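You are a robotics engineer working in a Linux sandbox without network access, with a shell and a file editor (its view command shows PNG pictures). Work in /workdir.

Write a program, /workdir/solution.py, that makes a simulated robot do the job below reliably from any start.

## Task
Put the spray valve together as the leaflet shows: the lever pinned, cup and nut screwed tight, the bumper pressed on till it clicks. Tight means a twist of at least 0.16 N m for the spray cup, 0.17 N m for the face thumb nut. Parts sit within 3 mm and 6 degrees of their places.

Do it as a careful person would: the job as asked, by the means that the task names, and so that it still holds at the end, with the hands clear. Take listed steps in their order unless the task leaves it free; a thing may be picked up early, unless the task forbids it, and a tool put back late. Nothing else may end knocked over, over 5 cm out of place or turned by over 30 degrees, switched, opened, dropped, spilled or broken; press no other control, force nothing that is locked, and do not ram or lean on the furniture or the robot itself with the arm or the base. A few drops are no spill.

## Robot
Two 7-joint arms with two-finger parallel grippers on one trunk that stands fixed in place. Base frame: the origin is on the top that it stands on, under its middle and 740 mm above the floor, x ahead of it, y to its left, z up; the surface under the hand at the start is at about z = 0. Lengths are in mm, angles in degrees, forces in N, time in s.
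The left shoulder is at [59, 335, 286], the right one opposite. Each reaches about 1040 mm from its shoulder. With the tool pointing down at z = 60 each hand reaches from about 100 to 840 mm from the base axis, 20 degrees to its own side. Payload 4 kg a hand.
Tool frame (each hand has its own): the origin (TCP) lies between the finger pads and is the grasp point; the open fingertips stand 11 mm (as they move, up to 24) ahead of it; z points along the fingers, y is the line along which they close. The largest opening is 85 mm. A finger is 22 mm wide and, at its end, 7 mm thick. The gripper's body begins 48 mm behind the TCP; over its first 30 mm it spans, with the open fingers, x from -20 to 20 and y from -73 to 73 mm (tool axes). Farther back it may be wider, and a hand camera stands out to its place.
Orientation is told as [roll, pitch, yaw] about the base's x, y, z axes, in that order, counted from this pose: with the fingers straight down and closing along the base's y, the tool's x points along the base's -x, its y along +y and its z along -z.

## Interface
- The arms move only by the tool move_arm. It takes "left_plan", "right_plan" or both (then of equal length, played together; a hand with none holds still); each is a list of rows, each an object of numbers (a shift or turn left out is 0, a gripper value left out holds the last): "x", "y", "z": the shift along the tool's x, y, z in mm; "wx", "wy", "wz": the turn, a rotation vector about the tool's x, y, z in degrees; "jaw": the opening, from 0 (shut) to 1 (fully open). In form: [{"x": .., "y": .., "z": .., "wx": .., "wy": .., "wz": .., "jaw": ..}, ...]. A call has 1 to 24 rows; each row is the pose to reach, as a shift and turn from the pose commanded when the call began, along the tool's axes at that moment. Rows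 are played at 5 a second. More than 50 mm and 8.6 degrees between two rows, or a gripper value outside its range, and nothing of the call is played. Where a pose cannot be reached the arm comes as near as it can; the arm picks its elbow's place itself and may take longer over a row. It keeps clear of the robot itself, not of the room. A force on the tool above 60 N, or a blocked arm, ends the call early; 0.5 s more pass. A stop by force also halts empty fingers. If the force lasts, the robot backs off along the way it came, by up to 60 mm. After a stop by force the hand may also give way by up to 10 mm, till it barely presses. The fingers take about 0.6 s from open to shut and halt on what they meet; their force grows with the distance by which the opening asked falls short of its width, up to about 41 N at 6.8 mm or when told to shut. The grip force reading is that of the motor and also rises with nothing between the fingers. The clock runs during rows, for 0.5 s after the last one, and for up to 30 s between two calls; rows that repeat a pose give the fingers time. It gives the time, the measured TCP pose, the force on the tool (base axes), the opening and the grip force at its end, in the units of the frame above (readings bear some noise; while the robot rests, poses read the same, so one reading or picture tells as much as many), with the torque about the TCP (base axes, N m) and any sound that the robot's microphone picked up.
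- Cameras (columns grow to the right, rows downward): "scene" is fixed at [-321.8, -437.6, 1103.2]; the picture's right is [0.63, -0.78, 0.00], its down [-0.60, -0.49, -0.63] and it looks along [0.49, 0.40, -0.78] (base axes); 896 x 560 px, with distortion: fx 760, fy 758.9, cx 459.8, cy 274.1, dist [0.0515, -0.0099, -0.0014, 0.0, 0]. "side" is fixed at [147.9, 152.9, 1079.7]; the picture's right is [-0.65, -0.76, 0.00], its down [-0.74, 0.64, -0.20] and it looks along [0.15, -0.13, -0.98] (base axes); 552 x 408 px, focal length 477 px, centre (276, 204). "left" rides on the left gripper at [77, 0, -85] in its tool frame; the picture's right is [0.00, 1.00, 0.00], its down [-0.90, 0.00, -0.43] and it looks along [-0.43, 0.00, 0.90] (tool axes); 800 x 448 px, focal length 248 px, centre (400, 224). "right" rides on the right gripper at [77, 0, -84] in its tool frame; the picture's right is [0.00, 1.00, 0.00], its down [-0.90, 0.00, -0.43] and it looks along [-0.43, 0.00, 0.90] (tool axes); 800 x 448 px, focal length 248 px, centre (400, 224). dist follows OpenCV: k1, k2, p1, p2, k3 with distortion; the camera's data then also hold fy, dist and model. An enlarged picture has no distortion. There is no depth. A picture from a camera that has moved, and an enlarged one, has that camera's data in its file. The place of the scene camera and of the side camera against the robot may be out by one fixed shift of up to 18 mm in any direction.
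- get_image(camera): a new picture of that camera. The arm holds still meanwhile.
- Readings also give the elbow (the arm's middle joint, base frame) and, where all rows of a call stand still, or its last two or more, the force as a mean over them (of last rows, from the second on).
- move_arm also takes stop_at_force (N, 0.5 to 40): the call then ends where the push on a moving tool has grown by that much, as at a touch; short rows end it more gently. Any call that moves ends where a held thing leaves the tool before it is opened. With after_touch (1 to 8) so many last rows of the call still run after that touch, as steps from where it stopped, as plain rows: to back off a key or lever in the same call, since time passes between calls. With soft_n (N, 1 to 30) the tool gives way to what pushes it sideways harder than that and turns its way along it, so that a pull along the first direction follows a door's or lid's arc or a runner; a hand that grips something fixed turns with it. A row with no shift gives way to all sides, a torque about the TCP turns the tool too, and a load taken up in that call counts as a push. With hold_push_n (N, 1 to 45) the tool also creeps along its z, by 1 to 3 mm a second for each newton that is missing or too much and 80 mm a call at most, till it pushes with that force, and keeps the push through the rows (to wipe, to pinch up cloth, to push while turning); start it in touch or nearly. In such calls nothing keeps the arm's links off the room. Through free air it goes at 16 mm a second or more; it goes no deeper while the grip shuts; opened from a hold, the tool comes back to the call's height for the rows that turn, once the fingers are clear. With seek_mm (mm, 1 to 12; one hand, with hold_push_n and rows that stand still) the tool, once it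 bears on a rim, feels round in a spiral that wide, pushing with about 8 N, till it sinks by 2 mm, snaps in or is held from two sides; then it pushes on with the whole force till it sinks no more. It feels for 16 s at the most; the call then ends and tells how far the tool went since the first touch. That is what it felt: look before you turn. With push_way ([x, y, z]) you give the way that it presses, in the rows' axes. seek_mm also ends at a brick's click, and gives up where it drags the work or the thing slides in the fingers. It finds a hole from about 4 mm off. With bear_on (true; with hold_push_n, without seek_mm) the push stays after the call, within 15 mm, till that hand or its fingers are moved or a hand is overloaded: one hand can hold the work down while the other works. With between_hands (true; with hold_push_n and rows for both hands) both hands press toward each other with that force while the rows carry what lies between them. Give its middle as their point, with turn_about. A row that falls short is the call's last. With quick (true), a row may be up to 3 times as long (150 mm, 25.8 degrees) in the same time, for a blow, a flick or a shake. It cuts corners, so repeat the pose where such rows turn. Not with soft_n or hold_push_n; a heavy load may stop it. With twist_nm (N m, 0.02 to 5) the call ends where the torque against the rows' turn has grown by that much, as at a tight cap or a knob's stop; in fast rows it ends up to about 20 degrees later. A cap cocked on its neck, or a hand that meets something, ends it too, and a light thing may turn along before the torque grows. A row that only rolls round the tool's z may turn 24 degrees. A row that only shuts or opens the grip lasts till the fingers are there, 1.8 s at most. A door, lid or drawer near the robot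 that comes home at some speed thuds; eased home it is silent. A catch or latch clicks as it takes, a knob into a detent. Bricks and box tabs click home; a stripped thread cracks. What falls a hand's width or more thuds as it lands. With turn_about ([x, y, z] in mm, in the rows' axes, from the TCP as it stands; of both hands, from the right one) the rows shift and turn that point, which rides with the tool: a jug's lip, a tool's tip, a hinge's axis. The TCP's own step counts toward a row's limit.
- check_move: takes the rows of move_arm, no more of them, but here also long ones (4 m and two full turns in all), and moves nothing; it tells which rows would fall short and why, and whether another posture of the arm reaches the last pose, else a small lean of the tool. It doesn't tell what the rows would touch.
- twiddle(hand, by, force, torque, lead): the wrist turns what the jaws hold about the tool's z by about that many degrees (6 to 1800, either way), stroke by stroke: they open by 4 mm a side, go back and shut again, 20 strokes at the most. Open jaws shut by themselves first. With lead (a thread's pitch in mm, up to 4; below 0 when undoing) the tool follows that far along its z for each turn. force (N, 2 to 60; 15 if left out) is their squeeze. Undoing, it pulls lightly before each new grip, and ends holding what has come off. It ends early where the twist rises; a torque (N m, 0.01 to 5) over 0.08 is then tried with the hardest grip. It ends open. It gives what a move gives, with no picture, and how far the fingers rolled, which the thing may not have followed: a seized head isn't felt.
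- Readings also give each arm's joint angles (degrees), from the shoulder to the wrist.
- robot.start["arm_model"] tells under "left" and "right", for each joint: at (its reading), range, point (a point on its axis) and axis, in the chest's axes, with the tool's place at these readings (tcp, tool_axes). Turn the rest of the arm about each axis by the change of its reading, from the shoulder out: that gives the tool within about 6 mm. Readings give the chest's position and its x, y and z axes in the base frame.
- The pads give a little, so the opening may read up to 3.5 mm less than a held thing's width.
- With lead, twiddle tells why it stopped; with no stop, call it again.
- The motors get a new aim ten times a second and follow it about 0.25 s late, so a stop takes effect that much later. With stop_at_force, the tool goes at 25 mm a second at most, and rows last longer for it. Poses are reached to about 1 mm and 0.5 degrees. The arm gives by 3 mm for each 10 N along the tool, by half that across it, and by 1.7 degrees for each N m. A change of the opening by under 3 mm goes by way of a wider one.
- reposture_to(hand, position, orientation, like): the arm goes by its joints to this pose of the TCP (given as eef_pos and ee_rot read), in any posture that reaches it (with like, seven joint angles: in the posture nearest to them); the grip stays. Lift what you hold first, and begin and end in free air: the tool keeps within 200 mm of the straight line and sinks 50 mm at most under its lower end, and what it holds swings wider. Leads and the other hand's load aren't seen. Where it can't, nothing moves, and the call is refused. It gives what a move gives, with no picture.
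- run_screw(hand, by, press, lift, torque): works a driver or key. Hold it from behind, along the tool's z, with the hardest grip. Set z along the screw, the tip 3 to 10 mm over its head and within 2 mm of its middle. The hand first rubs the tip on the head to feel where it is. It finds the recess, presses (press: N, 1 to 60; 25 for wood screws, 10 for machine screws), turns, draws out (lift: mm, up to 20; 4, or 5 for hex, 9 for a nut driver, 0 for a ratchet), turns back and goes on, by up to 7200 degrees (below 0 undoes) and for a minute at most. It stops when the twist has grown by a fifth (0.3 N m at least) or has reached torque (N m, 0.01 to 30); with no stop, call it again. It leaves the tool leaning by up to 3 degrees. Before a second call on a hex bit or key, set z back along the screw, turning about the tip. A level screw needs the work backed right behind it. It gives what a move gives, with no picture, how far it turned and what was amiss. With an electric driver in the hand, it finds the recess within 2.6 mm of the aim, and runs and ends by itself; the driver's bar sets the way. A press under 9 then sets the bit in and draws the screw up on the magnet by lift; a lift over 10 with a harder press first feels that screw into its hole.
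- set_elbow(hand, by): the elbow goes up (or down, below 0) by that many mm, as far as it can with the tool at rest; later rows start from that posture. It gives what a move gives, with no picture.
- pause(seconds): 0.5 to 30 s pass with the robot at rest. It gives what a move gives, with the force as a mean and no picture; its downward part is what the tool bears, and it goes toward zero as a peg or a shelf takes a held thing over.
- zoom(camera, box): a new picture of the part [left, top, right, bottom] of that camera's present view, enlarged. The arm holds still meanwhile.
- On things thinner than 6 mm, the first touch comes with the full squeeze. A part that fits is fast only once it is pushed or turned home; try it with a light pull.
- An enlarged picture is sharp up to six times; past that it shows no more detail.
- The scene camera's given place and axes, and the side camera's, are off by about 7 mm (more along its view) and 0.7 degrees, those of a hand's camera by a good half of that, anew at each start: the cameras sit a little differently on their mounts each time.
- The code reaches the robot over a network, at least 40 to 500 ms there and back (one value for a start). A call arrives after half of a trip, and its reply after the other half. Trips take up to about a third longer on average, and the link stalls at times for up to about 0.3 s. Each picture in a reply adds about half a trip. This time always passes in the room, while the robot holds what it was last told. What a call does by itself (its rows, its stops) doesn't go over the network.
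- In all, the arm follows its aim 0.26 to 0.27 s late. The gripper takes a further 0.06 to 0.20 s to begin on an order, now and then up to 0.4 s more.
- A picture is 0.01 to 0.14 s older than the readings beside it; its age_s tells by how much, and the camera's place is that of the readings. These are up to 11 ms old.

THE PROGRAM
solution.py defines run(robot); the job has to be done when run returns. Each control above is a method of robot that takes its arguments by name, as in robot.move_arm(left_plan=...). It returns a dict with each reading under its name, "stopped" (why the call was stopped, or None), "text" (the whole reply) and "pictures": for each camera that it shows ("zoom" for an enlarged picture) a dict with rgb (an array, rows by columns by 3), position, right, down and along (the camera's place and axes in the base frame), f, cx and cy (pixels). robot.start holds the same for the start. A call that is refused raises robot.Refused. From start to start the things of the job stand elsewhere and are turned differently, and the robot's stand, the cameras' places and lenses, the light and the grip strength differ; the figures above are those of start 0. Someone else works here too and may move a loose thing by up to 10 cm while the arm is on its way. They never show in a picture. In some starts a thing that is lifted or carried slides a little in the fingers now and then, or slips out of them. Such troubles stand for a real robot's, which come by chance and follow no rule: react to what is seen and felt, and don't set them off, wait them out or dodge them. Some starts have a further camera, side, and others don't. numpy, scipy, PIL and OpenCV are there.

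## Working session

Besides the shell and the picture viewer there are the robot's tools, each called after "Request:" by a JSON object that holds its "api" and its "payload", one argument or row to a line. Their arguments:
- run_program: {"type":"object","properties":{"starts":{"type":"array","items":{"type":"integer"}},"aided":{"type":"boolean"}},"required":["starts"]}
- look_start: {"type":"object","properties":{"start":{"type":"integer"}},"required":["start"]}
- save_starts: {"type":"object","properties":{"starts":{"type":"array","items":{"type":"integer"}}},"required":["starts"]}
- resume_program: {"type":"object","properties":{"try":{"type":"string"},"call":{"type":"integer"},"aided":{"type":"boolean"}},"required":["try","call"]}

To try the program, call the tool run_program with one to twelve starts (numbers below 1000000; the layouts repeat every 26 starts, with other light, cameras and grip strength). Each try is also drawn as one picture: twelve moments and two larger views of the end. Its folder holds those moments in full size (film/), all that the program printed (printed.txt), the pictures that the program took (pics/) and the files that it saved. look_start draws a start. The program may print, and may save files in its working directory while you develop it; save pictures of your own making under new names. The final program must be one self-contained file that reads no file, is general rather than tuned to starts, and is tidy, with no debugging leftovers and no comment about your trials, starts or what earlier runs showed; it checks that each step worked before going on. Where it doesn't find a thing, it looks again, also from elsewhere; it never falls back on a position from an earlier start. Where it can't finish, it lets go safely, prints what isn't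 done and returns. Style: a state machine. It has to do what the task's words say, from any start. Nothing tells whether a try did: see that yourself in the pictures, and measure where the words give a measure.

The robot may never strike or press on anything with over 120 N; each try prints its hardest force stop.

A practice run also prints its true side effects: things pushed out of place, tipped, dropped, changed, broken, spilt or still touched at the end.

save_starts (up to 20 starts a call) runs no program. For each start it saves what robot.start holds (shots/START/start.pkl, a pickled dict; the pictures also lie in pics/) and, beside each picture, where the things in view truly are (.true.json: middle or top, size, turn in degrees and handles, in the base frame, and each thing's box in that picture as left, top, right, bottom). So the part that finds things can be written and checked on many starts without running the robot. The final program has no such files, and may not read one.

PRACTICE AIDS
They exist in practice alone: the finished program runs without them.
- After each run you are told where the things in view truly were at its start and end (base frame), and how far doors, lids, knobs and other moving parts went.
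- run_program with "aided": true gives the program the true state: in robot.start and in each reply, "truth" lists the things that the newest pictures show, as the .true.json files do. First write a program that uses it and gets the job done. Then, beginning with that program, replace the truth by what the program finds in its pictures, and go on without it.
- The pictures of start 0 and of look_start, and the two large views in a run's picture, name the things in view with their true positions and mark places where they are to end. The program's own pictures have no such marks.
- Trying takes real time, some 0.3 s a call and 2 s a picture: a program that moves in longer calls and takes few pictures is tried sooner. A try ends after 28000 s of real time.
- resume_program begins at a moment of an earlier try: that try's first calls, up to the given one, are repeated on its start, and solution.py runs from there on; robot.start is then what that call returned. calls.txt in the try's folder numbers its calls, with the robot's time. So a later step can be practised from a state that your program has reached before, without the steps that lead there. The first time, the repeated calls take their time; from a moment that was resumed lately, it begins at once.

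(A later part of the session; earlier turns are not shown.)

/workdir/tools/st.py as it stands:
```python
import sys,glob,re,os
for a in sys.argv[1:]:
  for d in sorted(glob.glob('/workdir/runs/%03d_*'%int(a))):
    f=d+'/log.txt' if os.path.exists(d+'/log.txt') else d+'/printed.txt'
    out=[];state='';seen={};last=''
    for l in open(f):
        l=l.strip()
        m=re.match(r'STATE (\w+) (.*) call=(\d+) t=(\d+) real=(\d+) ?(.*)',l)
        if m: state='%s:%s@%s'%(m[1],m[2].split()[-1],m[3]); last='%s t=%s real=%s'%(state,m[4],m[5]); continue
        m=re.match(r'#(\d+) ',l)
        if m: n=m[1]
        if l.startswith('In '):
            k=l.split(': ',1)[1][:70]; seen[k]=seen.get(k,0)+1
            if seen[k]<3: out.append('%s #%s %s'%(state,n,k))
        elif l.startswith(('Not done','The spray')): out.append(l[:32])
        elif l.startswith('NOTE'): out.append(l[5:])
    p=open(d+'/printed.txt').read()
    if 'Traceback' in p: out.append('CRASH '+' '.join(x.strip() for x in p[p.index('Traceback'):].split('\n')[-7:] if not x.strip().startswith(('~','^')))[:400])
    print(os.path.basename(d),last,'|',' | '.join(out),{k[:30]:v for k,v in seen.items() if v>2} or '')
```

```bash
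cd /workdir; cat src/n_job.py
```

```text
# ----------------------------------------------------------------- the job

# The parts in the leaflet's order: the state that puts each on, and the one that finishes and checks it.
STEPS = {RING: ("thread_ring", "centre_ring"), CARTRIDGE: ("insert_cartridge", "push_home"), PIN: ("pin_lever", "push_home"),
         LEVER: ("pin_lever", "hang_lever"), STRAINER: ("drop_in", "check_seat"), RESTRICTOR: ("drop_in", "check_seat"),
         CUP: ("start_thread", "tighten"), GASKET: ("drop_in", "check_seat"), FACE: ("drop_in", "check_seat"),
         NUT: ("start_thread", "tighten"), BUMPER: ("press_on", "check_seat")}
TRIES = 8


class Job:
    """A state machine: each state is a method that gives the name of the next."""

    def __init__(self, robot):
        self.link, self.room = Link(robot), Room()
        self.hands = [Hand(self.link, self.room, side) for side in ("left", "right")]
        self.hands[0].other, self.hands[1].other = self.hands[::-1]
        self.bench = Bench(self.room, self.hands)
        self.fetcher = Fetcher(self.bench)
        # The ring lies loose and the later steps may jolt it, so it is checked once more at the end.
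        self.todo, self.troubles = [BODY, *STEPS, RING], collections.Counter()
        self.worker, self.holder, self.supposed = self.hands[0], None, set()

    @property
    def part(self):
        return self.todo[0] if self.todo else None

    def run(self, state="calibrate"):
        while state != "end":
            try:
                state = self.enter(state)
            except (Trouble, self.link.robot.Refused) as trouble:
                print("In %s: %s" % (state, trouble))
                self.troubles[self.part] += 1
                if self.troubles[self.part] >= TRIES + 3:
                    state = "end"
                elif self.troubles[self.part] >= TRIES or state == "finish":
                    state = "finish"
                else:
                    state = "choose" if isinstance(trouble, Misfit) else "recover"
        undone = ", ".join(part.name for part in STEPS if part in self.todo)
        print("Not done: " + undone if undone else "The spray valve is put together.")

    def enter(self, state):
        return getattr(self, state)()

    def choose(self):
        if self.part is None:
            return "finish"
        return "stand_body" if self.part is BODY else STEPS[self.part][self.part in self.bench.fitted]

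    def next_part(self):
        self.todo.pop(0)
        return "choose"

    # -- getting ready

    def calibrate(self):
        """Find how the hands' cameras sit, by the look of their own fingers."""
        self.room.things["unknown"] = [block(np.eye(4), [200, -900, 0], [900, 900, 270])]
        for hand in self.hands:
            best = 0.0
            for rise in (60.0, 60.0, 0.0):
                correction, support = mount_error(hand.zoom([215, 240, 585, 447]))
                if support > best:
                    best, hand.correction = support, correction
                if best > 0.8:
                    break
                hand.line(raised(hand.goal, rise) @ turn(Z, 20.0))
        return "survey"

    def survey(self):
        """Find all things anew; a part that is nowhere clearly seen may be in its place, which its check will tell."""
        bench, part = self.bench, self.part
        merits = bench.survey((BODY, *LOOSE) if part is BODY else (BODY, part, LEVER if part is PIN else BODY))
        if BODY not in bench.places:
            raise Trouble("the valve body has not been found")
        if self.room.things.pop("unknown", None):
            for thing, T in bench.places.items():
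                bench.note_cradle(thing, T)
        if RING in bench.places and norm((bench.places[RING] - bench.body)[:2, 3]) < 30.0:
            bench.note_fitted(RING, HOMES[RING])
        elif part in STEPS and merits.get(part, 1.0) < (0.24 if part not in self.supposed else DOUBTFUL):
            self.supposed.add(part)
            bench.note_fitted(part, HOMES[part])
        if part is not BODY and PIN not in bench.fitted:
            self.todo.insert(0, BODY)
        return "choose"

    def way_to_stand(self):
        """The body's way to a pose on the bare table at which the hands can do all their work."""
        body, loose = self.bench.body, [part.name for part in LOOSE]
        fixed = self.room.solids(("table", BODY.name, *loose))
        spots = [body[:2, 3], *itertools.product(range(220, 441, 20), range(-200, 261, 20))]
        stands = [body] + [shift(*spot) @ turn(Z, yaw) for spot in spots for yaw in (0, -20, 20)]

        def rooms(poses):
            plates = np.array([carry(T, PLATE) for T in poses])
            return clearance(plates, fixed), np.array([clearance(plates, self.room.things.get(name, []), 45.0) for name in loose])

        room, gaps = rooms(stands)
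        penalties = np.array([0.2 * norm(T[:2, 3] - [330.0, 60.0]) + abs(bearing(T[:3, 0])) for T in stands])
        penalties += 2.0 * (45.0 - np.maximum(gaps, 8.0)).sum(0)
        order = np.argsort(penalties + 200.0 * (gaps < 8.0).sum(0) + [0.15 * apart(T, body)[0] for T in stands])
        left, right = self.hands
        needs = ((LEVER, LEVER_GRIPS[0], right), (PIN, PIN_GRIPS[0][1], left),
                 (CARTRIDGE, CARTRIDGE_GRIPS[0][1], left), (RING, ring_grip(45.0), left))
        choices = []
        for k in [k for k in (0, 1, 2, 3, *order) if room[k] >= 8.0]:
            cost = penalties[k]
            for part, grip, hand in needs:
                if cost < np.inf:
                    cost += self.fetcher.best_way(hand, part, fitting_ways(part, stands[k], grip))[0]
            for penalty, way in dragging_ways(body, stands[k]) if cost < np.inf else ():
                room_along, gaps_along = rooms([body, *way])
                if room_along.min() >= min(4.0, room[0] - 1.0):
                    choices.append((cost + penalty + 200.0 * np.sum(gaps_along.min(1) < 8.0) * bool(way), way))
            if len(choices) >= 50:
                break
        if not choices:
            raise Trouble("there is no place to work on the valve body")
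        return min(choices, key=lambda row: row[0])[1]

    def clear_way(self, way):
        plates = np.array([carry(T, PLATE) for T in way])
        with self.room.with_also("stand", [block(T, [-100, -85, 0], [100, 85, 18]) for T in way[::-3]]):
            for part in [part for part in LOOSE if part in self.bench.places]:
                if clearance(plates, self.room.things[part.name]).min() < 8.0:
                    self.fetcher.set_aside(part)

    def drag_body(self, way):
        """The body is too heavy to carry, so the hand bears only most of its weight."""
        hand = self.worker = self.fetcher.take(BODY, lambda grip: [[T @ grip for T in way[::-3][::-1]]], self.hands)
        pull = dict(hold_push_n=min(20.0, 0.8 * hand.read("grasp_force")), push_way=[0.0, 0.0, -1.0])
        hand.play([hand.goal] * 3 + [placed(T @ inverse(hand.held), [*(T @ inverse(hand.held))[:2, 3], hand.goal[2, 3]]) for T in way], **pull)
        place = hand.pose @ hand.held
        hand.way_out = [placed(hand.goal, [*hand.goal[:2, 3], hand.way_out[0][2, 3]])]
        hand.release(WIDTHS[BODY] + 25.0)
        self.bench.note(BODY, shift(*place[:2, 3]) @ turn(Z, bearing(place[:3, 0])))
        hand.withdraw()
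        self.bench.sight_loose(BODY, hand.look_twice(carry(self.bench.body, BODY.skin), hand.goal, hand.aside(hand.goal)))

    def stand_body(self):
        """Stand the body where both hands get at it, its hinge away from the robot."""
        for _ in range(9):
            way = self.way_to_stand()
            if not way:
                return self.next_part()
            self.empty_hands()
            self.clear_way(way)
            self.drag_body(way[:16])
        raise Trouble("the valve body does not come to its stand")

    # -- what the steps share

    def bring(self, part, hands=None):
        """Fetch a part; the hand that holds it, and its way onto the body."""
        hand = self.worker = self.fetcher.fetch(part, functools.partial(fitting_ways, part, self.bench.body), hands or self.hands)
        return hand, self.way(hand)

    def way(self, hand):
        """The way onto the body for what a hand holds; if there is a choice, its camera stays out of the other hand's sight."""
        ways = fitting_ways(hand.part, self.bench.body, inverse(hand.held))
        for choice in ([way for way in ways if way[0][1, 0] * hand.linkage.out > 0.4], ways):
            way = self.fetcher.best_way(hand, hand.part, choice)[1]
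            if way is not None:
                return way
        raise Trouble("the %s has come to lie badly in the fingers" % hand.part.name)

    def valve_top(self):
        if CUP in self.bench.fitted:
            return carry(self.bench.body @ HOMES[CUP], CUP.skin)
        return carry(self.bench.body, HEAD.skin[HEAD.skin[:, 2] > 112.0])

    def over_valve(self, hand, height, turns):
        """The tool upright over the valve, its fingertips at a height, turned from how it is now by one of some angles."""
        hand.other.make_way()
        tips = self.bench.body[:3, 3] + height * Z
        tools = [reaching(pointing(bearing(hand.pose[:3, 0]) + by), tip(self.part), tips) for by in turns]
        way = self.fetcher.best_way(hand, self.part, [[tool] for tool in tools])[1]
        if way is None:
            raise Trouble("the %s hand cannot get over the valve" % hand.side)
        return way[0]

    def measure(self, hand):
        """Look at the valve and at the part in the fingers, with both cameras if that can be."""
        load = carry(hand.pose, hand.load)
        lookers = [hand] + [hand.other] * hand.other.watch(load, self.bench.scenery(hand.part))
        self.bench.sight_valve([looker.look(self.valve_top()) for looker in lookers])
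        self.bench.sight_held(hand, [looker.look(load) for looker in lookers])
        hand.other.make_way()

    def offset(self, part, T):
        """Where a part at T is, seen from its home on the body."""
        return (inverse(self.bench.body @ HOMES[part]) @ T)[:3, 3]

    def let_go(self, hand, gap):
        part = hand.part
        hand.release(WIDTHS[part] + gap)
        self.bench.note_fitted(part, HOMES[part])

    def sight_fitted(self, part, views, spans, start=np.eye(4), pivot=None):
        """The pose of a part on the body; if it is not seen there, it has to be looked for anew."""
        T = self.bench.body @ HOMES[part]
        frame = placed(T, part.centre(T) if pivot is None else pivot)
        try:
            return self.bench.sight(part, T @ start, views, spans, frame, self.bench.scenery(part), 0.13)
        except Trouble:
            self.bench.note_loose(part)
            raise

    # -- the ring

    def thread_ring(self):
        hand, way = self.bring(RING)
        hand.other.make_way()
        hand.travel(way[0])
        self.measure(hand)
        way = self.way(hand)
        hand.way_out = way[:1]
        hand.line(way[0], 10.0)
        hand.trim(way[0], Z, 0.6)
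        error = shift(*(hand.goal - way[0])[:3, 3] * [1, 1, 0])
        path = [error @ P for A, B in zip(way, way[1:]) for P in blend(A, B, 8.0, 5.0)]
        if hand.play(path, stop_at_force=5.0)["stopped"]:
            hand.way_out = [T for T in way[::-1] if (T @ hand.held)[2, 3] > (hand.pose @ hand.held)[2, 3]]
            raise Trouble("the ring has caught on the body")
        hand.way_out = way[::-1]
        hand.trim(way[-1], Z)
        hand.slide(-14.0 * Z, 2.0, stop_at_force=2.5)
        hand.slide(Z)
        hand.way_out = [hand.goal @ shift(z=-25.0), hand.goal @ shift(y=40.0 * np.sign(inverse(hand.held)[1, 3]), z=-105.0)]
        self.let_go(hand, 5.5)
        hand.withdraw()
        return "centre_ring"

    def ring_error(self, view):
        """The shift that would centre the ring, judged against the body's foot in one picture."""
        bench = self.bench
        foot = bench.sight(FOOT, bench.body, [view], [4, 4, 0, 0, 0, 2], scenery=bench.scenery(), least=0.1)
        return (foot - self.sight_fitted(RING, [view], [20, 20, 0, 0, 0, 0]))[:3, 3] * [1, 1, 0]

    def centre_ring(self):
        """See that the ring lies evenly round the body's post, and slide it there if it does not."""
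        bench, hand, errors = self.bench, self.worker, []
        bench.note(BODY, raised(bench.body, -bench.body[2, 3]))
        for turns in (range(0, 360, 30), (-150, 180, 150)):
            hand.travel(self.over_valve(hand, 250.0, turns))
            errors.append(self.ring_error(hand.look(carry(bench.body, FOOT.skin))))
        print("NOTE ring", *errors)
        error = np.mean(errors, axis=0)
        if norm(error) < 1.8:
            return self.next_part()
        bench.note_loose(RING, shift(*-error) @ bench.body @ HOMES[RING])
        with self.room.with_also("post", [solid for part, T in bench.assembly() for solid in part.solids(shift(*-error) @ T)]):
            hand = self.worker = self.fetcher.take(RING, None, self.hands, moving_grips)
        centred = shift(*(bench.body - hand.pose @ hand.held)[:2, 3]) @ hand.pose
        hand.line(raised(centred, 1.0), 3.0, stop_at_force=4.0)
        hand.trim(centred, Z)
        hand.way_out = [hand.goal @ shift(z=-25.0), hand.goal @ shift(z=-70.0)]
        self.let_go(hand, 5.5)
        hand.withdraw()
        raise Misfit("the ring lay %.1f mm off" % norm(error))

    # -- the cartridge, the lever and its pin

    def slide_in(self, hand, outside, inside):
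        """Put the held part into its hole, from one distance to its home to another."""
        part, home = hand.part, self.bench.body @ HOMES[hand.part]

        def at(gap):
            return home @ shift(x=-gap) @ inverse(hand.held)

        hand.way_out = [at(outside + 4.0), *hand.way_out]
        hand.approach(at(outside), 6.0, 3.0)
        hand.trim(at(outside), home[:3, 0], 0.3)
        asides = [home[:3, 1:3] @ (radius * heading(angle)[:2]) for radius in (1.0, 2.0) for angle in range(0, 360, 60)]
        if not hand.feed(home[:3, 0], outside - inside, 4.0, asides):
            raise Trouble("the %s does not go into its hole" % part.name)

    def back_off(self, hand):
        """Let go of a part that is in its hole, and go behind it."""
        part = hand.part
        hand.way_out = [pushing(part, self.bench.body, PUSHERS[part][1])]
        self.let_go(hand, 9.0)
        hand.slide(-30.0 * (self.bench.body @ HOMES[part])[:3, 0], 10.0)
        hand.withdraw()

    def insert_cartridge(self):
        hand, way = self.bring(CARTRIDGE)
        hand.other.make_way()
        hand.travel(way[0])
        self.measure(hand)
        hand.way_out = way[:1]
        self.slide_in(hand, 25.0, 3.0)
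        self.back_off(hand)
        return "push_home"

    def offer_lever(self, hand):
        """Bring the lever's eye between the hinge's ears."""
        bench = self.bench

        def at(gap):
            return bench.body @ lever_pose(gap, LEVER_SWING) @ inverse(hand.held)

        hand.way_out = [hand.goal]
        hand.approach(at(21.0))
        hinge = carry(bench.body, [HINGE, HINGE + 21.0 * X])
        bench.sight_valve([looker.look(self.valve_top()) for looker in self.hands])
        bench.sight_held(hand, [looker.look(hinge, 22.0) for looker in self.hands])
        hand.line(at(19.0), 5.0)
        hand.trim(at(19.0), bench.body[:3, 0])
        if not hand.feed(-bench.body[:3, 0], 19.0, 2.0, [aside * bench.body[:3, 1] for aside in (1.2, -1.2, 2.4, -2.4)]):
            raise Trouble("the lever does not go between the hinge's ears")
        hand.trim(at(0.0), bench.body[:3, 1], 0.25)

    def pin_lever(self):
        bench = self.bench
        if LEVER not in (*bench.places, *dict(bench.in_hand())):
            raise Trouble("the lever has not been found")
        holder = next((hand for hand in self.hands if hand.part is LEVER), None) or self.hands[int(bench.places[LEVER][2, 2] > 0)]
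        self.bring(LEVER, [holder])
        setter, _ = self.bring(PIN, [holder.other])
        setter.make_way()
        for hand in (holder, setter):
            hand.travel(self.way(hand)[0])
        setter.way_out = [setter.goal, raised(setter.goal, 70.0)]
        self.offer_lever(holder)
        setter.approach(bench.body @ HOMES[PIN] @ shift(x=-38.0) @ inverse(setter.held), 10.0, 4.0)
        bench.sight_held(setter, [hand.look(carry(setter.pose, setter.load)) for hand in self.hands])
        self.slide_in(setter, 33.0, 10.0)
        holder.part, self.holder = None, holder
        holder.way_out = [holder.goal @ shift(z=-60.0)]
        bench.note_fitted(LEVER, lever_pose(0.0, LEVER_SWING))
        self.back_off(setter)
        return "push_home"

    def push_home(self):
        """Push the cartridge or the pin in with the shut fingers."""
        hand, part, bench = self.worker, self.part, self.bench
        waiting = pushing(part, bench.body, PUSHERS[part][1])
        if self.holder is None:
            hand.other.make_way()
        hand.travel(waiting, 0.0)
        for pushes in range(4):
            hand.way_out = [waiting, raised(waiting, 80.0)]
            bench.sight_valve([hand.look(self.valve_top())])
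            home = bench.body @ HOMES[part]
            view = hand.look(carry(home, part.skin), 14.0)
            gap = -self.offset(part, self.sight_fitted(part, [view], [7, 0.7, 0.7, 0, 0, 1], shift(x=-5.0)))[0]
            if pushes and gap < 2.0:
                hand.withdraw()
                return self.next_part()
            hand.approach(pushing(part, bench.body, gap + 3.0), 6.0)
            hand.line(pushing(part, bench.body, -3.0), 1.0, stop_at_force=3.0 + pushes)
            hand.press(home[:3, 0], 5.0 + pushes)
            hand.line(waiting, 10.0)
        raise Trouble("the %s does not go home" % part.name)

    def hang_lever(self):
        """Let the pinned lever down gently, and see that it hangs from the hinge."""
        hand, body = self.holder or self.worker, self.bench.body
        lever = carry(body @ HOMES[LEVER], LEVER.skin)
        hand.other.make_way()
        if self.holder:
            hand.set_fingers(WIDTHS[LEVER] + 5.0)
            hand.play(hanging_way(body, hand.goal))
            hand.way_out, self.holder = [hand.goal @ shift(z=-70.0)], None
            hand.set_fingers(WIDTHS[LEVER] + 14.0)
            hand.withdraw()
        else:
            hand.watch(lever, self.bench.scenery(LEVER))
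        self.bench.note_fitted(LEVER, HOMES[LEVER])
        self.sight_fitted(LEVER, [hand.look(lever)], [1.5, 1.5, 1.5, 0, 0, 8], pivot=carry(body, HINGE))
        return self.next_part()

    # -- the parts that go on from above

    def lower_on(self):
        """Fetch the part and lower it onto the valve as far as it goes by itself."""
        part, (mouth, entered, seat) = self.part, HEIGHTS[self.part]
        hand, way = self.bring(part)
        hand.other.make_way()
        yaw = placed(way[0] @ hand.held, 0.0)
        hand.travel(shift(*-30.0 * way[0][:2, 0]) @ way[0])
        self.measure(hand)
        if apart(yaw @ inverse(hand.held), way[0])[1] > 25.0:
            raise Misfit("the %s lies in the fingers at another angle" % part.name)

        def at(height):
            return placed(yaw, self.bench.body[:3, 3] + height * Z) @ inverse(hand.held)

        hand.way_out = [at(max(mouth, 214.0 * (CUP in self.bench.fitted)) + 45.0)]
        hand.line(at(mouth + 35.0), 15.0)
        hand.approach(at(mouth + 3.5), 6.0, 3.0)
        hand.trim(at(mouth + 3.5), Z, 0.3)
        hand.slide((seat - mouth - 5.0) * Z, 1.5, stop_at_force=3.0)
        for seeks in range(4):
            if (hand.pose @ hand.held)[2, 3] < entered:
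                return hand
            if seeks < 3:
                hand.press(-Z, 6.0, seek_mm=3.0)
        raise Trouble("the %s does not go into its place" % part.name)

    def drop_in(self):
        hand = self.lower_on()
        self.let_go(hand, 9.0)
        hand.withdraw()
        return "check_seat"

    def clicked(self):
        return [sound for sound in self.link.sounds if sound in ("snap", "click", "pop")][-1:] in (["snap"], ["click"])

    def press_on(self):
        self.link.sounds.clear()
        hand = self.lower_on()
        for force in (8.0, 14.0, 20.0, 28.0):
            if not self.clicked():
                hand.slide(-14.0 * Z, 1.0, stop_at_force=force)
        self.let_go(hand, 14.0)
        hand.withdraw()
        return "check_seat"

    def start_thread(self):
        """Give the part a first turn onto its thread under a light push, before letting go of it."""
        hand = self.lower_on()
        upright = hand.pose[2, 2] < -0.95
        if upright:
            axis, start = shift(*(hand.pose @ hand.held)[:3, 3]), raised(hand.goal, -1.5)
            hand.play([about(axis, turn(Z, -by)) @ start for by in np.linspace(0.0, FIRST_TURN, 13)], twist_nm=0.15)
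        hand.way_out = [raised(hand.goal, 55.0)]
        self.let_go(hand, 14.0)
        if not upright:
            hand.withdraw()
        return "tighten"

    def look_down(self, hand, opening=None):
        """Pictures of the valve's top from two sides, which set the valve's place right; the hand ends upright over it."""
        part, (mouth, _, seat) = self.part, HEIGHTS[self.part]
        above = self.over_valve(hand, max(seat + part.high[2], mouth) + 40.0, range(0, 360, 30))
        points = np.vstack([carry(self.bench.body @ HOMES[part], part.skin), self.valve_top()[self.valve_top()[:, 2] > 160.0]])
        views = hand.look_twice(points, hand.aside(above), above, opening)
        self.bench.sight_valve(views)
        return views

    def tighten(self):
        hand, part = self.worker, self.part
        if not hand.way_out:
            self.sight_fitted(part, self.look_down(hand, WIDTHS[part] + 14.0), [1, 1, 4, 0, 0, 0], shift(z=3.0))
            hand.way_out = [hand.goal]
        tips = [*self.bench.body[:2, 3], HEIGHTS[part][2] + TIP_HEIGHTS[part][0] + 3.0]
        for twist in TWISTS:
            tool = reaching(pointing(bearing(hand.pose[:3, 0])), tip(part), tips)
            hand.approach(tool, 6.0)
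            hand.trim(tool, within=0.4)
            reply = hand.work("twiddle", by=1440, lead=PITCHES[part], torque=twist)
            hand.way_out = [raised(hand.goal, 55.0)]
            hand.set_fingers(WIDTHS[part] + 14.0)
            if "torque asked" in (reply["stopped"] or ""):
                hand.withdraw()
                return "check_seat"
            if "on nothing" in (reply["stopped"] or ""):
                break
        raise Trouble("the %s does not get tight" % part.name)

    def check_seat(self):
        """See that the part sits in its place; one that does not is taken off and put on anew."""
        part, bench = self.part, self.bench
        views = self.look_down(self.worker)
        seen = self.sight_fitted(part, views, [1, 1, 4, 0, 0, 0], shift(z=1.0))
        aside, rise = norm(self.offset(part, seen)[:2]), seen[2, 3] - HEIGHTS[part][2]
        print("NOTE %s %.1f %.1f" % (part.name.split()[-1][:4], aside, rise))
        if aside < 2.5 and rise < (2.5 if part in (*PITCHES, BUMPER) else 6.0) and (part is not BUMPER or self.clicked()):
            return self.next_part()
        if part not in PITCHES:
            bench.note_loose(part, bench.sight(part, seen, views, [5, 5, 5, 12, 12, 0], scenery=bench.scenery(part)))
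        raise Misfit("the %s does not sit in its place" % part.name)

    # -- ending, and starting anew

    def empty_hands(self):
        for hand in self.hands:
            if hand.part:
                self.fetcher.put_down(hand)

    def clear_hands(self):
        if self.holder:
            self.holder.release(WIDTHS[LEVER] + 14.0)
            self.holder = None
            self.bench.note_fitted(LEVER, HOMES[LEVER])
        for hand in (self.worker, self.worker.other):
            if hand.part in (BODY, None) and hand.read("grasp_force") > 5.0:
                hand.release(hand.opening + 14.0)
            hand.withdraw()
        for hand in (self.worker, self.worker.other):
            hand.make_way()

    def recover(self):
        self.bench.fallen.add(self.part)
        self.clear_hands()
        return "survey"

    def finish(self):
        """Set down what the hands may still hold, and take them clear of the work."""
        self.clear_hands()
        self.empty_hands()
        self.clear_hands()
        return "end"


def run(robot):
    Job(robot).run()
```

Request:
{"api": "run_program", "payload": {
  "starts": [1,2,4,5],
  "aided": true
}}

```text
start 1: the program ran to its end; ended at 1093 s after 381 calls; force stops 0; side effects: none; picture: runs/048_start1/film.png
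truly, at the start (base frame, mm): spray valve body middle [236.0, -71.0, 90.0], turned 107.0 degrees; hold-open ring middle [341.0, 254.0, 15.0], turned -92.0 degrees; valve cartridge middle [217.0, 141.0, 19.0], turned -2.0 degrees; squeeze lever middle [308.0, -329.0, 20.0], turned -90.0 degrees; pivot pin middle [227.0, 248.0, 18.0], turned -92.0 degrees; mesh strainer middle [295.0, 397.0, 7.0], turned -78.0 degrees; flow restrictor middle [215.0, 309.0, 9.0], turned 96.0 degrees; face gasket middle [330.0, -440.0, 15.0], turned -90.0 degrees; spray face middle [196.0, -229.0, 6.0], turned 64.0 degrees; spray cup middle [460.0, -189.0, 23.0], turned 109.0 degrees; face thumb nut middle [476.0, -498.0, 12.0], turned 169.0 degrees; rubber bumper middle [420.0, -52.0, 11.0], turned 62.0 degrees; spray valve leaflet middle [625.0, -90.0, 133.0], turned -90.0 degrees; grey parts tray middle [309.0, 195.0, 9.0], turned -92.0 degrees; grey parts tray middle [340.0, -385.0, 7.0], turned -90.0 degrees
truly, at the end (base frame, mm): spray valve body middle [279.0, -21.0, 90.0], turned 0.0 degrees; hold-open ring middle [278.0, -21.0, 22.0], turned -49.0 degrees; valve cartridge middle [301.0, -21.0, 130.0], turned -129.0 degrees; squeeze lever middle [596.0, 240.0, 8.0], turned 45.0 degrees; pivot pin middle [227.0, 248.0, 18.0], turned -92.0 degrees; mesh strainer middle [295.0, 397.0, 7.0], turned -78.0 degrees; flow restrictor middle [215.0, 309.0, 9.0], turned 96.0 degrees; face gasket middle [330.0, -440.0, 15.0], turned -90.0 degrees; spray face middle [196.0, -229.0, 6.0], turned 64.0 degrees; spray cup middle [460.0, -189.0, 23.0], turned 109.0 degrees; face thumb nut middle [476.0, -498.0, 12.0], turned 169.0 degrees; rubber bumper middle [420.0, -52.0, 11.0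], turned 62.0 degrees; red tape gun middle [248.0, 610.0, 29.0], turned 0.0 degrees; grey parts tray middle [340.0, -385.0, 7.0], turned -90.0 degrees
Not done: hold-open ring, pivot pin, squeeze lever, mesh str

start 2: the program ran to its end; ended at 1021 s after 329 calls; force stops 0; side effects: none; picture: runs/048_start2/film.png
truly, at the start (base frame, mm): spray valve body middle [215.0, 94.0, 90.0], turned -95.0 degrees; hold-open ring middle [320.0, 415.0, 15.0], turned -90.0 degrees; valve cartridge middle [199.0, 298.0, 19.0], turned 0.0 degrees; squeeze lever middle [258.0, -179.0, 20.0], turned -90.0 degrees; pivot pin middle [206.0, 405.0, 18.0], turned -90.0 degrees; mesh strainer middle [-5.0, 287.0, 7.0], turned 33.0 degrees; flow restrictor middle [363.0, 256.0, 9.0], turned -132.0 degrees; face gasket middle [280.0, -290.0, 15.0], turned -90.0 degrees; spray face middle [379.0, 20.0, 6.0], turned -76.0 degrees; spray cup middle [230.0, -68.0, 23.0], turned -164.0 degrees; face thumb nut middle [373.0, -346.0, 12.0], turned 147.0 degrees; rubber bumper middle [363.0, 159.0, 11.0], turned -113.0 degrees; spray valve leaflet middle [573.0, 47.0, 133.0], turned -90.0 degrees; grey parts tray middle [290.0, 355.0, 9.0], turned -90.0 degrees; grey parts tray middle [290.0, -235.0, 7.0], turned -90.0 degrees
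truly, at the end (base frame, mm): spray valve body middle [218.0, 140.0, 90.0], turned 0.0 degrees; hold-open ring middle [218.0, 141.0, 22.0], turned 125.0 degrees; valve cartridge middle [562.0, -263.0, 9.0], turned 60.0 degrees; squeeze lever middle [258.0, -179.0, 20.0], turned -90.0 degrees; pivot pin middle [206.0, 405.0, 18.0], turned -90.0 degrees; mesh strainer middle [-5.0, 287.0, 7.0], turned 33.0 degrees; flow restrictor middle [363.0, 256.0, 9.0], turned -132.0 degrees; face gasket middle [280.0, -290.0, 15.0], turned -90.0 degrees; spray face middle [379.0, 20.0, 6.0], turned -76.0 degrees; spray cup middle [230.0, -68.0, 23.0], turned -164.0 degrees; face thumb nut middle [373.0, -346.0, 12.0], turned 147.0 degrees; rubber bumper middle [363.0, 159.0, 11.0], turned -113.0 degrees; grey parts tray middle [290.0, 355.0, 9.0], turned -90.0 degrees
Not done: hold-open ring, valve cartridge, pivot pin, squeez

start 4: the program ran to its end; ended at 1021 s after 379 calls; force stops 0; side effects: sprayer strainer is still touched; picture: runs/048_start4/film.png
truly, at the start (base frame, mm): spray valve body middle [308.0, 110.0, 90.0], turned -66.0 degrees; hold-open ring middle [337.0, 470.0, 15.0], turned -92.0 degrees; valve cartridge middle [212.0, 357.0, 19.0], turned -2.0 degrees; squeeze lever middle [308.0, -129.0, 20.0], turned -90.0 degrees; pivot pin middle [222.0, 464.0, 18.0], turned -92.0 degrees; mesh strainer middle [167.0, 433.0, 11.0], turned -127.0 degrees; flow restrictor middle [170.0, 123.0, 5.0], turned 36.0 degrees; face gasket middle [331.0, -240.0, 15.0], turned -90.0 degrees; spray face middle [279.0, -339.0, 6.0], turned 84.0 degrees; spray cup middle [155.0, -60.0, 24.0], turned -4.0 degrees; face thumb nut middle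 [426.0, -1.0, 8.0], turned 69.0 degrees; rubber bumper middle [443.0, 118.0, 11.0], turned 84.0 degrees; spray valve leaflet middle [625.0, 110.0, 133.0], turned -90.0 degrees; grey parts tray middle [341.0, -185.0, 7.0], turned -90.0 degrees; grey parts tray middle [305.0, 411.0, 9.0], turned -92.0 degrees
truly, at the end (base frame, mm): spray valve body middle [304.0, 138.0, 90.0], turned 5.0 degrees; hold-open ring middle [303.0, 139.0, 22.0], turned -52.0 degrees; valve cartridge middle [327.0, 140.0, 130.0], turned 120.0 degrees; squeeze lever middle [350.0, 142.0, 104.0], turned 5.0 degrees; pivot pin middle [343.0, 135.0, 158.0], turned 5.0 degrees; mesh strainer middle [358.0, -489.0, 351.0], turned 166.0 degrees; flow restrictor middle [170.0, 123.0, 5.0], turned 36.0 degrees; face gasket middle [331.0, -240.0, 15.0], turned -90.0 degrees; spray face middle [279.0, -339.0, 6.0], turned 84.0 degrees; spray cup middle [155.0, -60.0, 24.0], turned -4.0 degrees; face thumb nut middle [426.0, -1.0, 8.0], turned 69.0 degrees; rubber bumper middle [443.0, 118.0, 11.0], turned 84.0 degrees; grey parts tray middle [305.0, 411.0, 9.0], turned -92.0 degrees
Not done: hold-open ring, mesh strainer, flow restrictor, sp

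start 5: the simulator could not run this start; take another
```

```bash
cd /workdir; python tools/st.py 048_start1 048_start2 048_start4; cat runs/048_start1/printed.txt; echo; cat runs/048_start2/printed.txt; echo; cat runs/048_start4/printed.txt
```

```text
Not done: hold-open ring, pivot pin, squeeze lever, mesh str

Not done: hold-open ring, valve cartridge, pivot pin, squeez

Not done: hold-open ring, mesh strainer, flow restrictor, spTraceback (most recent call last):
  File "/workdir/tools/st.py", line 3, in <module>
    for d in sorted(glob.glob('/workdir/runs/%03d_*'%int(a))):
                                                     ~~~^^^
ValueError: invalid literal for int() with base 10: '048_start1'
```

```bash
cd /workdir; cat src/k_bench.py src/l_fetching.py
```

```text
# --------------------------------------------------------------- the bench

LOOSE = (RING, LEVER, BUMPER, CUP, GASKET, FACE, CARTRIDGE, PIN, NUT, RESTRICTOR, STRAINER)
FOOT, HEAD = Part("valve foot", BODY.shape[:1]), Part("valve head", BODY.shape[1:])
# Where the left hand looks from (x, y, z and its camera's bearing), in turn; the right one mirrors it.
STATIONS = ((300, 230, 470, 180), (400, 120, 430, 0), (200, 90, 380, -50), (480, 440, 440, 180), (290, 560, 400, 10))
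SURE, DOUBTFUL = 0.3, 0.17


class Sighting:
    """A part laid onto some views, and how well it fits them."""

    def __init__(self, part, T, views, spans, frame=None, scenery=()):
        frame = shift(*part.centre(T)) if frame is None else frame
        fit = Fit(part.shape, T, views, spans, frame, scenery, part.grain)
        self.pose, self.support = fit.pose, fit.support
        self.merit = fit.support * likeness(part, fit.pose, views, scenery)


class Bench:
    """What is known of the things on the table."""

    def __init__(self, room, hands):
        self.room, self.hands = room, hands
        self.fixtures, self.places, self.fitted, self.mistakes = [], {}, {}, []
        self.cradles, self.fallen = {}, set()

    @property
    def body(self):
        return self.places[BODY]

    def assembly(self):
        """The body and the parts on it, each with its pose."""
        return [(BODY, self.body), *((part, self.body @ T) for part, T in self.fitted.items())]

    def in_hand(self):
        return [(hand.part, hand.pose @ hand.held) for hand in self.hands if hand.part]

    def scenery(self, *without):
        """What may hide a part near the body."""
        things = [(part.shape, T) for part, T in self.assembly() + self.in_hand() if part not in without]
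        return things + [finger for hand in self.hands if hand.part for finger in fingers(hand.pose, hand.opening)]

    def note(self, part, T):
        self.places[part] = T
        things = self.assembly() if part is BODY else [(part, T)]
        self.room.things[part.name] = [solid for thing, U in things for solid in thing.solids(U)]

    def forget(self, part):
        self.places.pop(part, None)
        self.room.things.pop(part.name, None)

    def note_fitted(self, part, T):
        self.forget(part)
        self.fitted[part] = T
        self.note(BODY, self.body)

    def note_loose(self, part, T=None):
        """A part is not on the body after all; T: where it is, if that is known."""
        self.fitted.pop(part, None)
        self.note(BODY, self.body)
        if T is not None:
            self.note(part, T)

    def tray_under(self, point):
        return next((T for part, T in self.fixtures if part is TRAY and np.all(np.abs(carry(inverse(T), point)[:2]) < [168, 128])), None)

    def level(self, part, point):
        """The height of what a part lies on at a point."""
        if part is BODY:
            return 0.0
        if BODY in self.places and np.all(np.abs(carry(inverse(self.body), point)[:2]) < BODY.high[:2]):
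            return PLATE_TOP
        if self.tray_under(point) is None:
            return 0.0
        return part.levels[1] if norm((point - self.cradles.get(part, point))[:2]) < 12.0 else TRAY_FLOOR

    def note_cradle(self, part, T):
        tray = self.tray_under(T[:3, 3])
        if part in CRADLES and tray is not None:
            frame = placed(tray if part.round_about is Z else T, T[:3, 3] * [1, 1, 0])
            self.cradles[part] = T[:3, 3]
            self.room.things[part.name + " cradle"] = [block(frame, low, high) for low, high in CRADLES[part]]

    # -- the whole table

    def views_from(self, station):
        views = []
        for hand in self.hands:
            T = placed(pointing(station[3]), station[:3])
            try:
                if station[1] < 200:
                    hand.other.make_way()
                hand.travel(T if hand.side == "left" else mirrored(T))
                views.append(hand.overlook())
            except Trouble as trouble:
                print(trouble)
        return views

    def find_fixtures(self, survey):
        for part, solids in ((LEAFLET, leaflet_solids), (TRAY, tray_solids), (TRAY, tray_solids)):
            if sum(other is part for other, _ in self.fixtures) < (2 if part is TRAY else 1):
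                merit, T, _ = survey.find(part, self.within_reach, self.fixtures)
                if merit > 0.25:
                    self.fixtures.append((part, placed(T, T[:3, 3] * [1, 1, 0])))
                    self.room.things["%s %d" % (part.name, len(self.fixtures))] = solids(self.fixtures[-1][1])
        return len(self.fixtures) == 3

    @staticmethod
    def within_reach(places):
        return (places[:, 0] > -150.0) & (np.hypot(places[:, 0], places[:, 1]) < 900.0)

    def find_part(self, survey, part, known):
        """The merit and the pose of a part's best sighting, set onto what it lies on."""
        def allowed(places):
            wrong = [np.linalg.norm(places[:, :2] - spot[:2], axis=1) < 6.0 for other, spot in self.mistakes if other is part]
            return self.within_reach(places) & (np.sum(wrong, axis=0) < 2)

        if part is BODY:
            whole = [piece.moved(T) for thing, T in [(BODY, np.eye(4)), *self.fitted.items()] for piece in thing.shape]
            merit, T, _ = survey.find(Part(BODY.name, whole, levels=(0.0,)), allowed, known)
            return merit, self.body if T is not None and BODY in self.places and max(apart(T, self.body)) < 4.0 else T
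        best = survey.find(part, allowed, known)
        if len(part.rests) > 1 and best[0] < (0.5 if part in self.fallen else SURE):
            best = max(best, survey.find(part, allowed, known, part.rests[1:]), key=lambda row: row[0] - 0.05 * (row is not best))
        merit, T, view = best
        if T is None:
            return merit, T
        sight = part.centre(T) - view.eye
        return merit, shift(*sight / sight[2] * (self.level(part, T[:3, 3]) - part.foot(T))) @ T

    def survey(self, needed):
        """Find all that lies about anew, from further stations too until the needed parts are found; gives their merits."""
        held = [part for part, _ in self.in_hand()]
        merits = {part: 0.0 for part in (BODY, *LOOSE) if part not in self.fitted and part not in held}
        for station in STATIONS:
            survey = Survey(self.views_from(station))
            complete = self.find_fixtures(survey)
            for part in [part for part, merit in merits.items() if merit < SURE]:
                known = self.fixtures + self.in_hand() + (self.assembly() if merits.get(BODY, 0.0) >= SURE else [])
                known += [(other, self.places[other]) for other in LOOSE if merits.get(other, 0.0) >= SURE]
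                merit, T = self.find_part(survey, part, known)
                if merit > max(merits[part], DOUBTFUL):
                    merits[part] = merit
                    self.note(part, T)
            if complete and all(merits.get(part, 1.0) >= SURE for part in needed):
                break
        for part in [part for part, merit in merits.items() if merit == 0.0]:
            self.forget(part)
        return merits

    def free_spots(self, radius, without=()):
        """Places on the bare table with that much room round them, and the room that they have."""
        spots = np.array([(x, y, 8.0) for x in range(160, 601, 15) for y in range(-390, 391, 15)])
        rooms = clearance(spots[:, None], self.room.solids(("table", *without)), radius + 45.0) - radius
        return spots[rooms > 0] * [1, 1, 0], rooms[rooms > 0]

    # -- close up

    def sight(self, part, T, views, spans, frame=None, scenery=(), least=DOUBTFUL):
        sighting = Sighting(part, T, views, spans, frame, scenery)
        if sighting.merit < least:
            raise Trouble("the %s is not seen where it should be" % part.name)
        return sighting.pose

    def sight_loose(self, part, views):
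        """Set right the place of a part that lies about; one that has fallen may lean or be reversed."""
        def attempt(T, lean=0.0):
            swivel = part.has_yaw(T) * np.clip(400.0 / part.radius, 6.0, 10.0)
            pitch = max(lean, 6.0 * (part.round_about is X and part.foot(T) < 7.0))
            frame = shift(*part.centre(T)) @ turn(Z, bearing(T[:3, 0]))
            return Sighting(part, T, views, [6, 6, 4 * (part is not BODY), lean, pitch, swivel], frame, scenery)

        T, scenery = self.places[part], self.scenery(part)
        best = attempt(T)
        if part.round_about is Z and T[2, 2] < 0.9:
            self.fallen.add(part)
            upright = attempt(shift(*part.centre(T)[:2], self.level(part, T[:3, 3])) @ part.rests[0])
            best = upright if upright.merit > 0.9 * best.merit else best
        if part is not BODY and (part in self.fallen or best.merit < SURE):
            for start in [best.pose, T] + [part.reversed(T)] * (part is NUT):
                leaning = attempt(start, 10.0)
                best = leaning if leaning.merit > 1.2 * best.merit else best
        if best.merit < (0.25 if part is BODY else DOUBTFUL):
            self.mistakes.append((part, part.centre(T)))
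            raise Trouble("the %s is not seen where it should be" % part.name)
        T, level = best.pose, self.level(part, best.pose[:3, 3])
        if 0.1 < abs(part.foot(T) - level) < 2.0:
            T = Sighting(part, raised(T, level - part.foot(T)), views, [1.5, 1.5, 0, 0, 0, 2.0 * part.has_yaw(T)], scenery=scenery).pose
        self.note(part, self.right_way_up(part, T, views))

    def right_way_up(self, part, T, views):
        return part.reversed(T) if part in MARKS and part in self.fallen and seems_reversed(part, T, views) else T

    def sight_valve(self, views):
        """Set the body's place right by the look of its head, or of the cup once that is on it."""
        top, body = CUP if CUP in self.fitted else HEAD, raised(self.body, -self.body[2, 3])
        T = body @ self.fitted.get(top, np.eye(4))
        seen = self.sight(top, T, views, [4, 4, 1.5 * (len(views) > 1), 0, 0, 3.0 * (top is HEAD)], shift(*body[:3, 3] + 160.0 * Z),
                          self.scenery(BODY if top is HEAD else top), 0.22)
        body = seen @ inverse(T) @ body
        self.note(BODY, raised(body, np.clip(body[2, 3], -1.5, 1.5) - body[2, 3]))

    def sight_held(self, hand, views):
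        """Set right how the part lies in the fingers, in which it may have slid or turned."""
        part, T = hand.part, hand.pose @ hand.held
        frame, scenery = hand.pose @ shift(*tip(part) - 5.0 * Z), self.scenery(part)
        swing_span = min(2.0, 90.0 / part.radius)
        best = Sighting(part, T, views, [*[0.6 * len(views)] * 3, 1.0, swing_span, 1.0], frame, scenery)
        for pitches, gain in (((0.0,), 1.1), ((-10.0, 10.0, -22.0, 22.0), 1.15)):
            for pitch in pitches:
                wide = Sighting(part, about(frame, turn(Y, pitch)) @ T, views, [5, 1, 5, 2, 6, 2], frame, scenery)
                best = wide if wide.merit > gain * best.merit else best
            if best.merit > SURE:
                break
        if best.merit < DOUBTFUL:
            raise Trouble("the %s is not seen in the fingers" % part.name)
        hand.held = inverse(hand.pose) @ self.right_way_up(part, best.pose, views)


# ---------------------------------------------------------------- fetching
# A way is a list of tool poses; for a given grip, ways(grip) tells those by which the part can be put to its use.

Plan = collections.namedtuple("Plan", "cost hand place grip opening")


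class NoGrip(Trouble):
    """A part cannot be taken as it lies."""


def hover(part, place, tool):
    """The tool raised till its fingers are well above a part."""
    return raised(tool, carry(place, part.skin)[:, 2].max() - carry(tool, tip(part))[2] + 32.0)


class Fetcher:
    """Takes parts up with grips that suit their use, and sets them down."""

    def __init__(self, bench):
        self.bench, self.room, self.hands = bench, bench.room, bench.hands

    def best_way(self, hand, part, ways):
        """The cost and the poses of the way that suits a hand best."""
        solids = self.room.solids((BODY.name, part.name, "stand")) + hand.other.solids(parked=True)
        return min([(np.inf, None), *((hand.cost(way, WIDTHS[part], solids), way) for way in ways)], key=lambda row: row[0])

    def plan(self, part, grips, ways, hands, least_room):
        """The cheapest of the grips that leave the fingers enough room."""
        T = self.bench.places[part]
        solids = self.room.solids((part.name, "stand", part.name + " cradle" if part.round_about is X else ""))
        best, costs = Plan(np.inf, *[None] * 4), {}
        for penalty, place, grip, opening in sorted(grips(part, T), key=lambda row: row[0]):
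            if penalty >= best.cost:
                break
            tool, skin = place @ grip, np.vstack([hand_skin(opening), hand_skin(WIDTHS[part])])
            tips = carry(tool, skin[skin[:, 2] > -60.0])
            room, room_above = clearance(np.array([tips, tips + 4.0 * Z]), solids, 6.0)
            for hand in hands if room >= least_room else ():
                use, reach = (hand, grip[:3, :3].round(2).tobytes()), (hand, tool[:3, :3].round(2).tobytes(), opening)
                if use not in costs:
                    costs[use] = self.best_way(hand, part, ways(grip))[0] if ways else 0.0
                if reach not in costs and costs[use] < best.cost:
                    costs[reach] = hand.cost([hover(part, place, tool), tool], opening, solids + hand.other.solids(parked=True))
                cost = penalty + 6.0 * (6.0 - room_above) + costs[use] + costs.get(reach, np.inf)
                if cost < best.cost:
                    best = Plan(cost, hand, place, grip, opening)
        if best.hand is None:
            raise NoGrip("no grip suits the %s as it lies" % part.name)
        return best

    def take(self, part, ways, hands, grips=working_grips):
        """Shut one of the hands on a part."""
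        if part not in self.bench.places:
            raise Trouble("the %s has not been found" % part.name)
        _, hand, place, grip, opening = self.plan(part, grips, ways, hands, -1.5)
        hand.other.make_way()
        above = hover(part, place, place @ grip)
        self.bench.sight_loose(part, hand.look_twice(carry(place, part.skin), hand.aside(above), above, opening))
        _, hand, place, grip, opening = self.plan(part, grips, ways, [hand], 1.0)
        tool, above = place @ grip, hover(part, place, place @ grip)
        hand.travel(above, opening)
        hand.way_out = [above]
        hand.approach(raised(tool, 8.0), 5.0, 4.0)
        hand.trim(raised(tool, 8.0), Z, 0.6)
        flat_ring = part is RING and carry(grip, tip(part, -11.0))[2] > -2.0
        hand.slide(((tool - hand.pose)[2, 3] - 3.0 * flat_ring) * Z, 1.5, stop_at_force=4.0 - flat_ring)
        if (hand.pose - tool)[2, 3] > 2.5:
            raise Trouble("the fingers have met something at the %s" % part.name)
        self.bench.sight(part, place, [hand.look(carry(place, part.skin))], [1.5, 1.5, 0, 0, 0, 0], least=0.1)
        hand.grip(part, shift(*(inverse(hand.pose) @ tool)[:3, 3] * [1, 0, 1]) @ inverse(grip))
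        self.bench.forget(part)
        return hand

    def lift(self, part, ways, hands, grips=working_grips):
        hand = self.take(part, ways, hands, grips)
        hand.withdraw()
        return hand

    def fetch(self, part, ways, hands):
        """The hand that then holds the part; where no grip will do at once, the part is first moved to a better place."""
        for hand in self.hands:
            if hand.part is part and hand in hands and self.best_way(hand, part, ways(inverse(hand.held)))[1]:
                return hand
            if hand.part is part or hand.part and hand in hands:
                self.put_down(hand)
        try:
            return self.lift(part, ways, hands)
        except NoGrip:
            self.set_aside(part)
            return self.lift(part, ways, hands)

    def setting_ways(self, part, grip):
        """Ways to set a part down at the best free spots."""
        spots, rooms = self.bench.free_spots(part.radius + 12.0, (part.name,))
        spots = spots[np.argsort(0.1 * np.linalg.norm(spots - [330.0, 0.0, 0.0], axis=1) - np.minimum(rooms, 45.0))]
        return [[raised(tool, 45.0), tool] for spot in spots[:40:13] for yaw in range(0, 360, 45)
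                for tool in [shift(*spot) @ turn(Z, yaw) @ rest_for(part, grip) @ grip]]

    def set_aside(self, part):
        hands = [hand for hand in self.hands if not hand.part]
        self.put_down(self.lift(part, functools.partial(self.setting_ways, part), hands, moving_grips))

    def put_down(self, hand):
        part = hand.part
        way = self.best_way(hand, part, self.setting_ways(part, inverse(hand.held)))[1]
        if way is None:
            raise Trouble("there is no place to set the %s down" % part.name)
        hand.other.make_way()
        hand.travel(way[0])
        self.set_down(hand, way[1])

    def set_down(self, hand, tool):
        """Lower what the hand holds till the table bears it, and let go."""
        part = hand.part
        hand.way_out = [hover(part, tool @ hand.held, tool)]
        hand.approach(raised(tool, 8.0), 8.0)
        hand.line(raised(tool, -3.0), 1.5, stop_at_force=2.5)
        place = hand.pose @ hand.held
        hand.release(WIDTHS[part] + 14.0)
        self.bench.note(part, raised(place, -part.foot(place)))
        hand.withdraw()
```

```bash
cd /workdir; cat tools/st.py; python tools/st.py 48
```

```text
import sys,glob,re,os
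for a in sys.argv[1:]:
  for d in sorted(glob.glob('/workdir/runs/%03d_*'%int(a))):
    f=d+'/log.txt' if os.path.exists(d+'/log.txt') else d+'/printed.txt'
    out=[];state='';seen={};last=''
    for l in open(f):
        l=l.strip()
        m=re.match(r'STATE (\w+) (.*) call=(\d+) t=(\d+) real=(\d+) ?(.*)',l)
        if m: state='%s:%s@%s'%(m[1],m[2].split()[-1],m[3]); last='%s t=%s real=%s'%(state,m[4],m[5]); continue
        m=re.match(r'#(\d+) ',l)
        if m: n=m[1]
        if l.startswith('In '):
            k=l.split(': ',1)[1][:70]; seen[k]=seen.get(k,0)+1
            if seen[k]<3: out.append('%s #%s %s'%(state,n,k))
        elif l.startswith(('Not done','The spray')): out.append(l[:32])
        elif l.startswith('NOTE'): out.append(l[5:])
    p=open(d+'/printed.txt').read()
    if 'Traceback' in p: out.append('CRASH '+' '.join(x.strip() for x in p[p.index('Traceback'):].split('\n')[-7:] if not x.strip().startswith(('~','^')))[:400])
    print(os.path.basename(d),last,'|',' | '.join(out),{k[:30]:v for k,v in seen.items() if v>2} or '')
048_start1 finish:pin@379 t=1090 real=1271 | ring [ 0.82 -1.07 -0.  ] [ 1.33 -1.19 -0.  ] | pin_lever:pin@135 #154 no grip suits the squeeze lever as it lies | pin_lever:pin@167 #183 no grip suits the squeeze lever as it lies | Not done: hold-open ring, pivot  {'no grip suits the squeeze leve': 8}
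048_start2 finish:cartridge@328 t=1005 real=1226 | ring [-0.09 -0.24 -0.  ] [ 0.09 -0.19 -0.  ] | insert_cartridge:cartridge@127 #147 no grip suits the valve cartridge as it lies | insert_cartridge:cartridge@160 #178 no grip suits the valve cartridge as it lies | Not done: hold-open ring, valve  {'no grip suits the valve cartri': 8}
048_start4 finish:strainer@369 t=1021 real=1300 | ring [ 1.19 -2.15 -0.  ] [ 1.7  -2.03 -0.  ] | centre_ring:ring@58 #85 the ring lay 2.5 mm off | ring [ 0.84  3.29 -0.  ] [ 1.16  1.71 -0.  ] | centre_ring:ring@85 #113 the ring lay 2.7 mm off | ring [ 1.16 -0.29 -0.  ] [ 1.59 -0.18 -0.  ] | drop_in:strainer@242 #260 the mesh strainer has left the fingers | drop_in:strainer@277 #298 the mesh strainer lies in the fingers at another angle | drop_in:strainer@298 #298 there is no place to set the mesh strainer down | drop_in:strainer@311 #311 there is no place to set the mesh strainer down | Not done: hold-open ring, mesh s {'there is no place to set the m': 9}
048_start5 start_thread:cup@404 t=1061 real=1245 | thread_ring:ring@74 #96 the ring has caught on the body | ring [ 0.07  1.21 -0.  ] [ 0.66  1.34 -0.  ] | stra 0.8 1.3 | drop_in:restrictor@280 #289 no grip suits the flow restrictor as it lies | drop_in:restrictor@316 #325 no grip suits the flow restrictor as it lies | rest 0.2 -0.9 | start_thread:cup@380 #389 the spray cup is not seen where it should be 
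```

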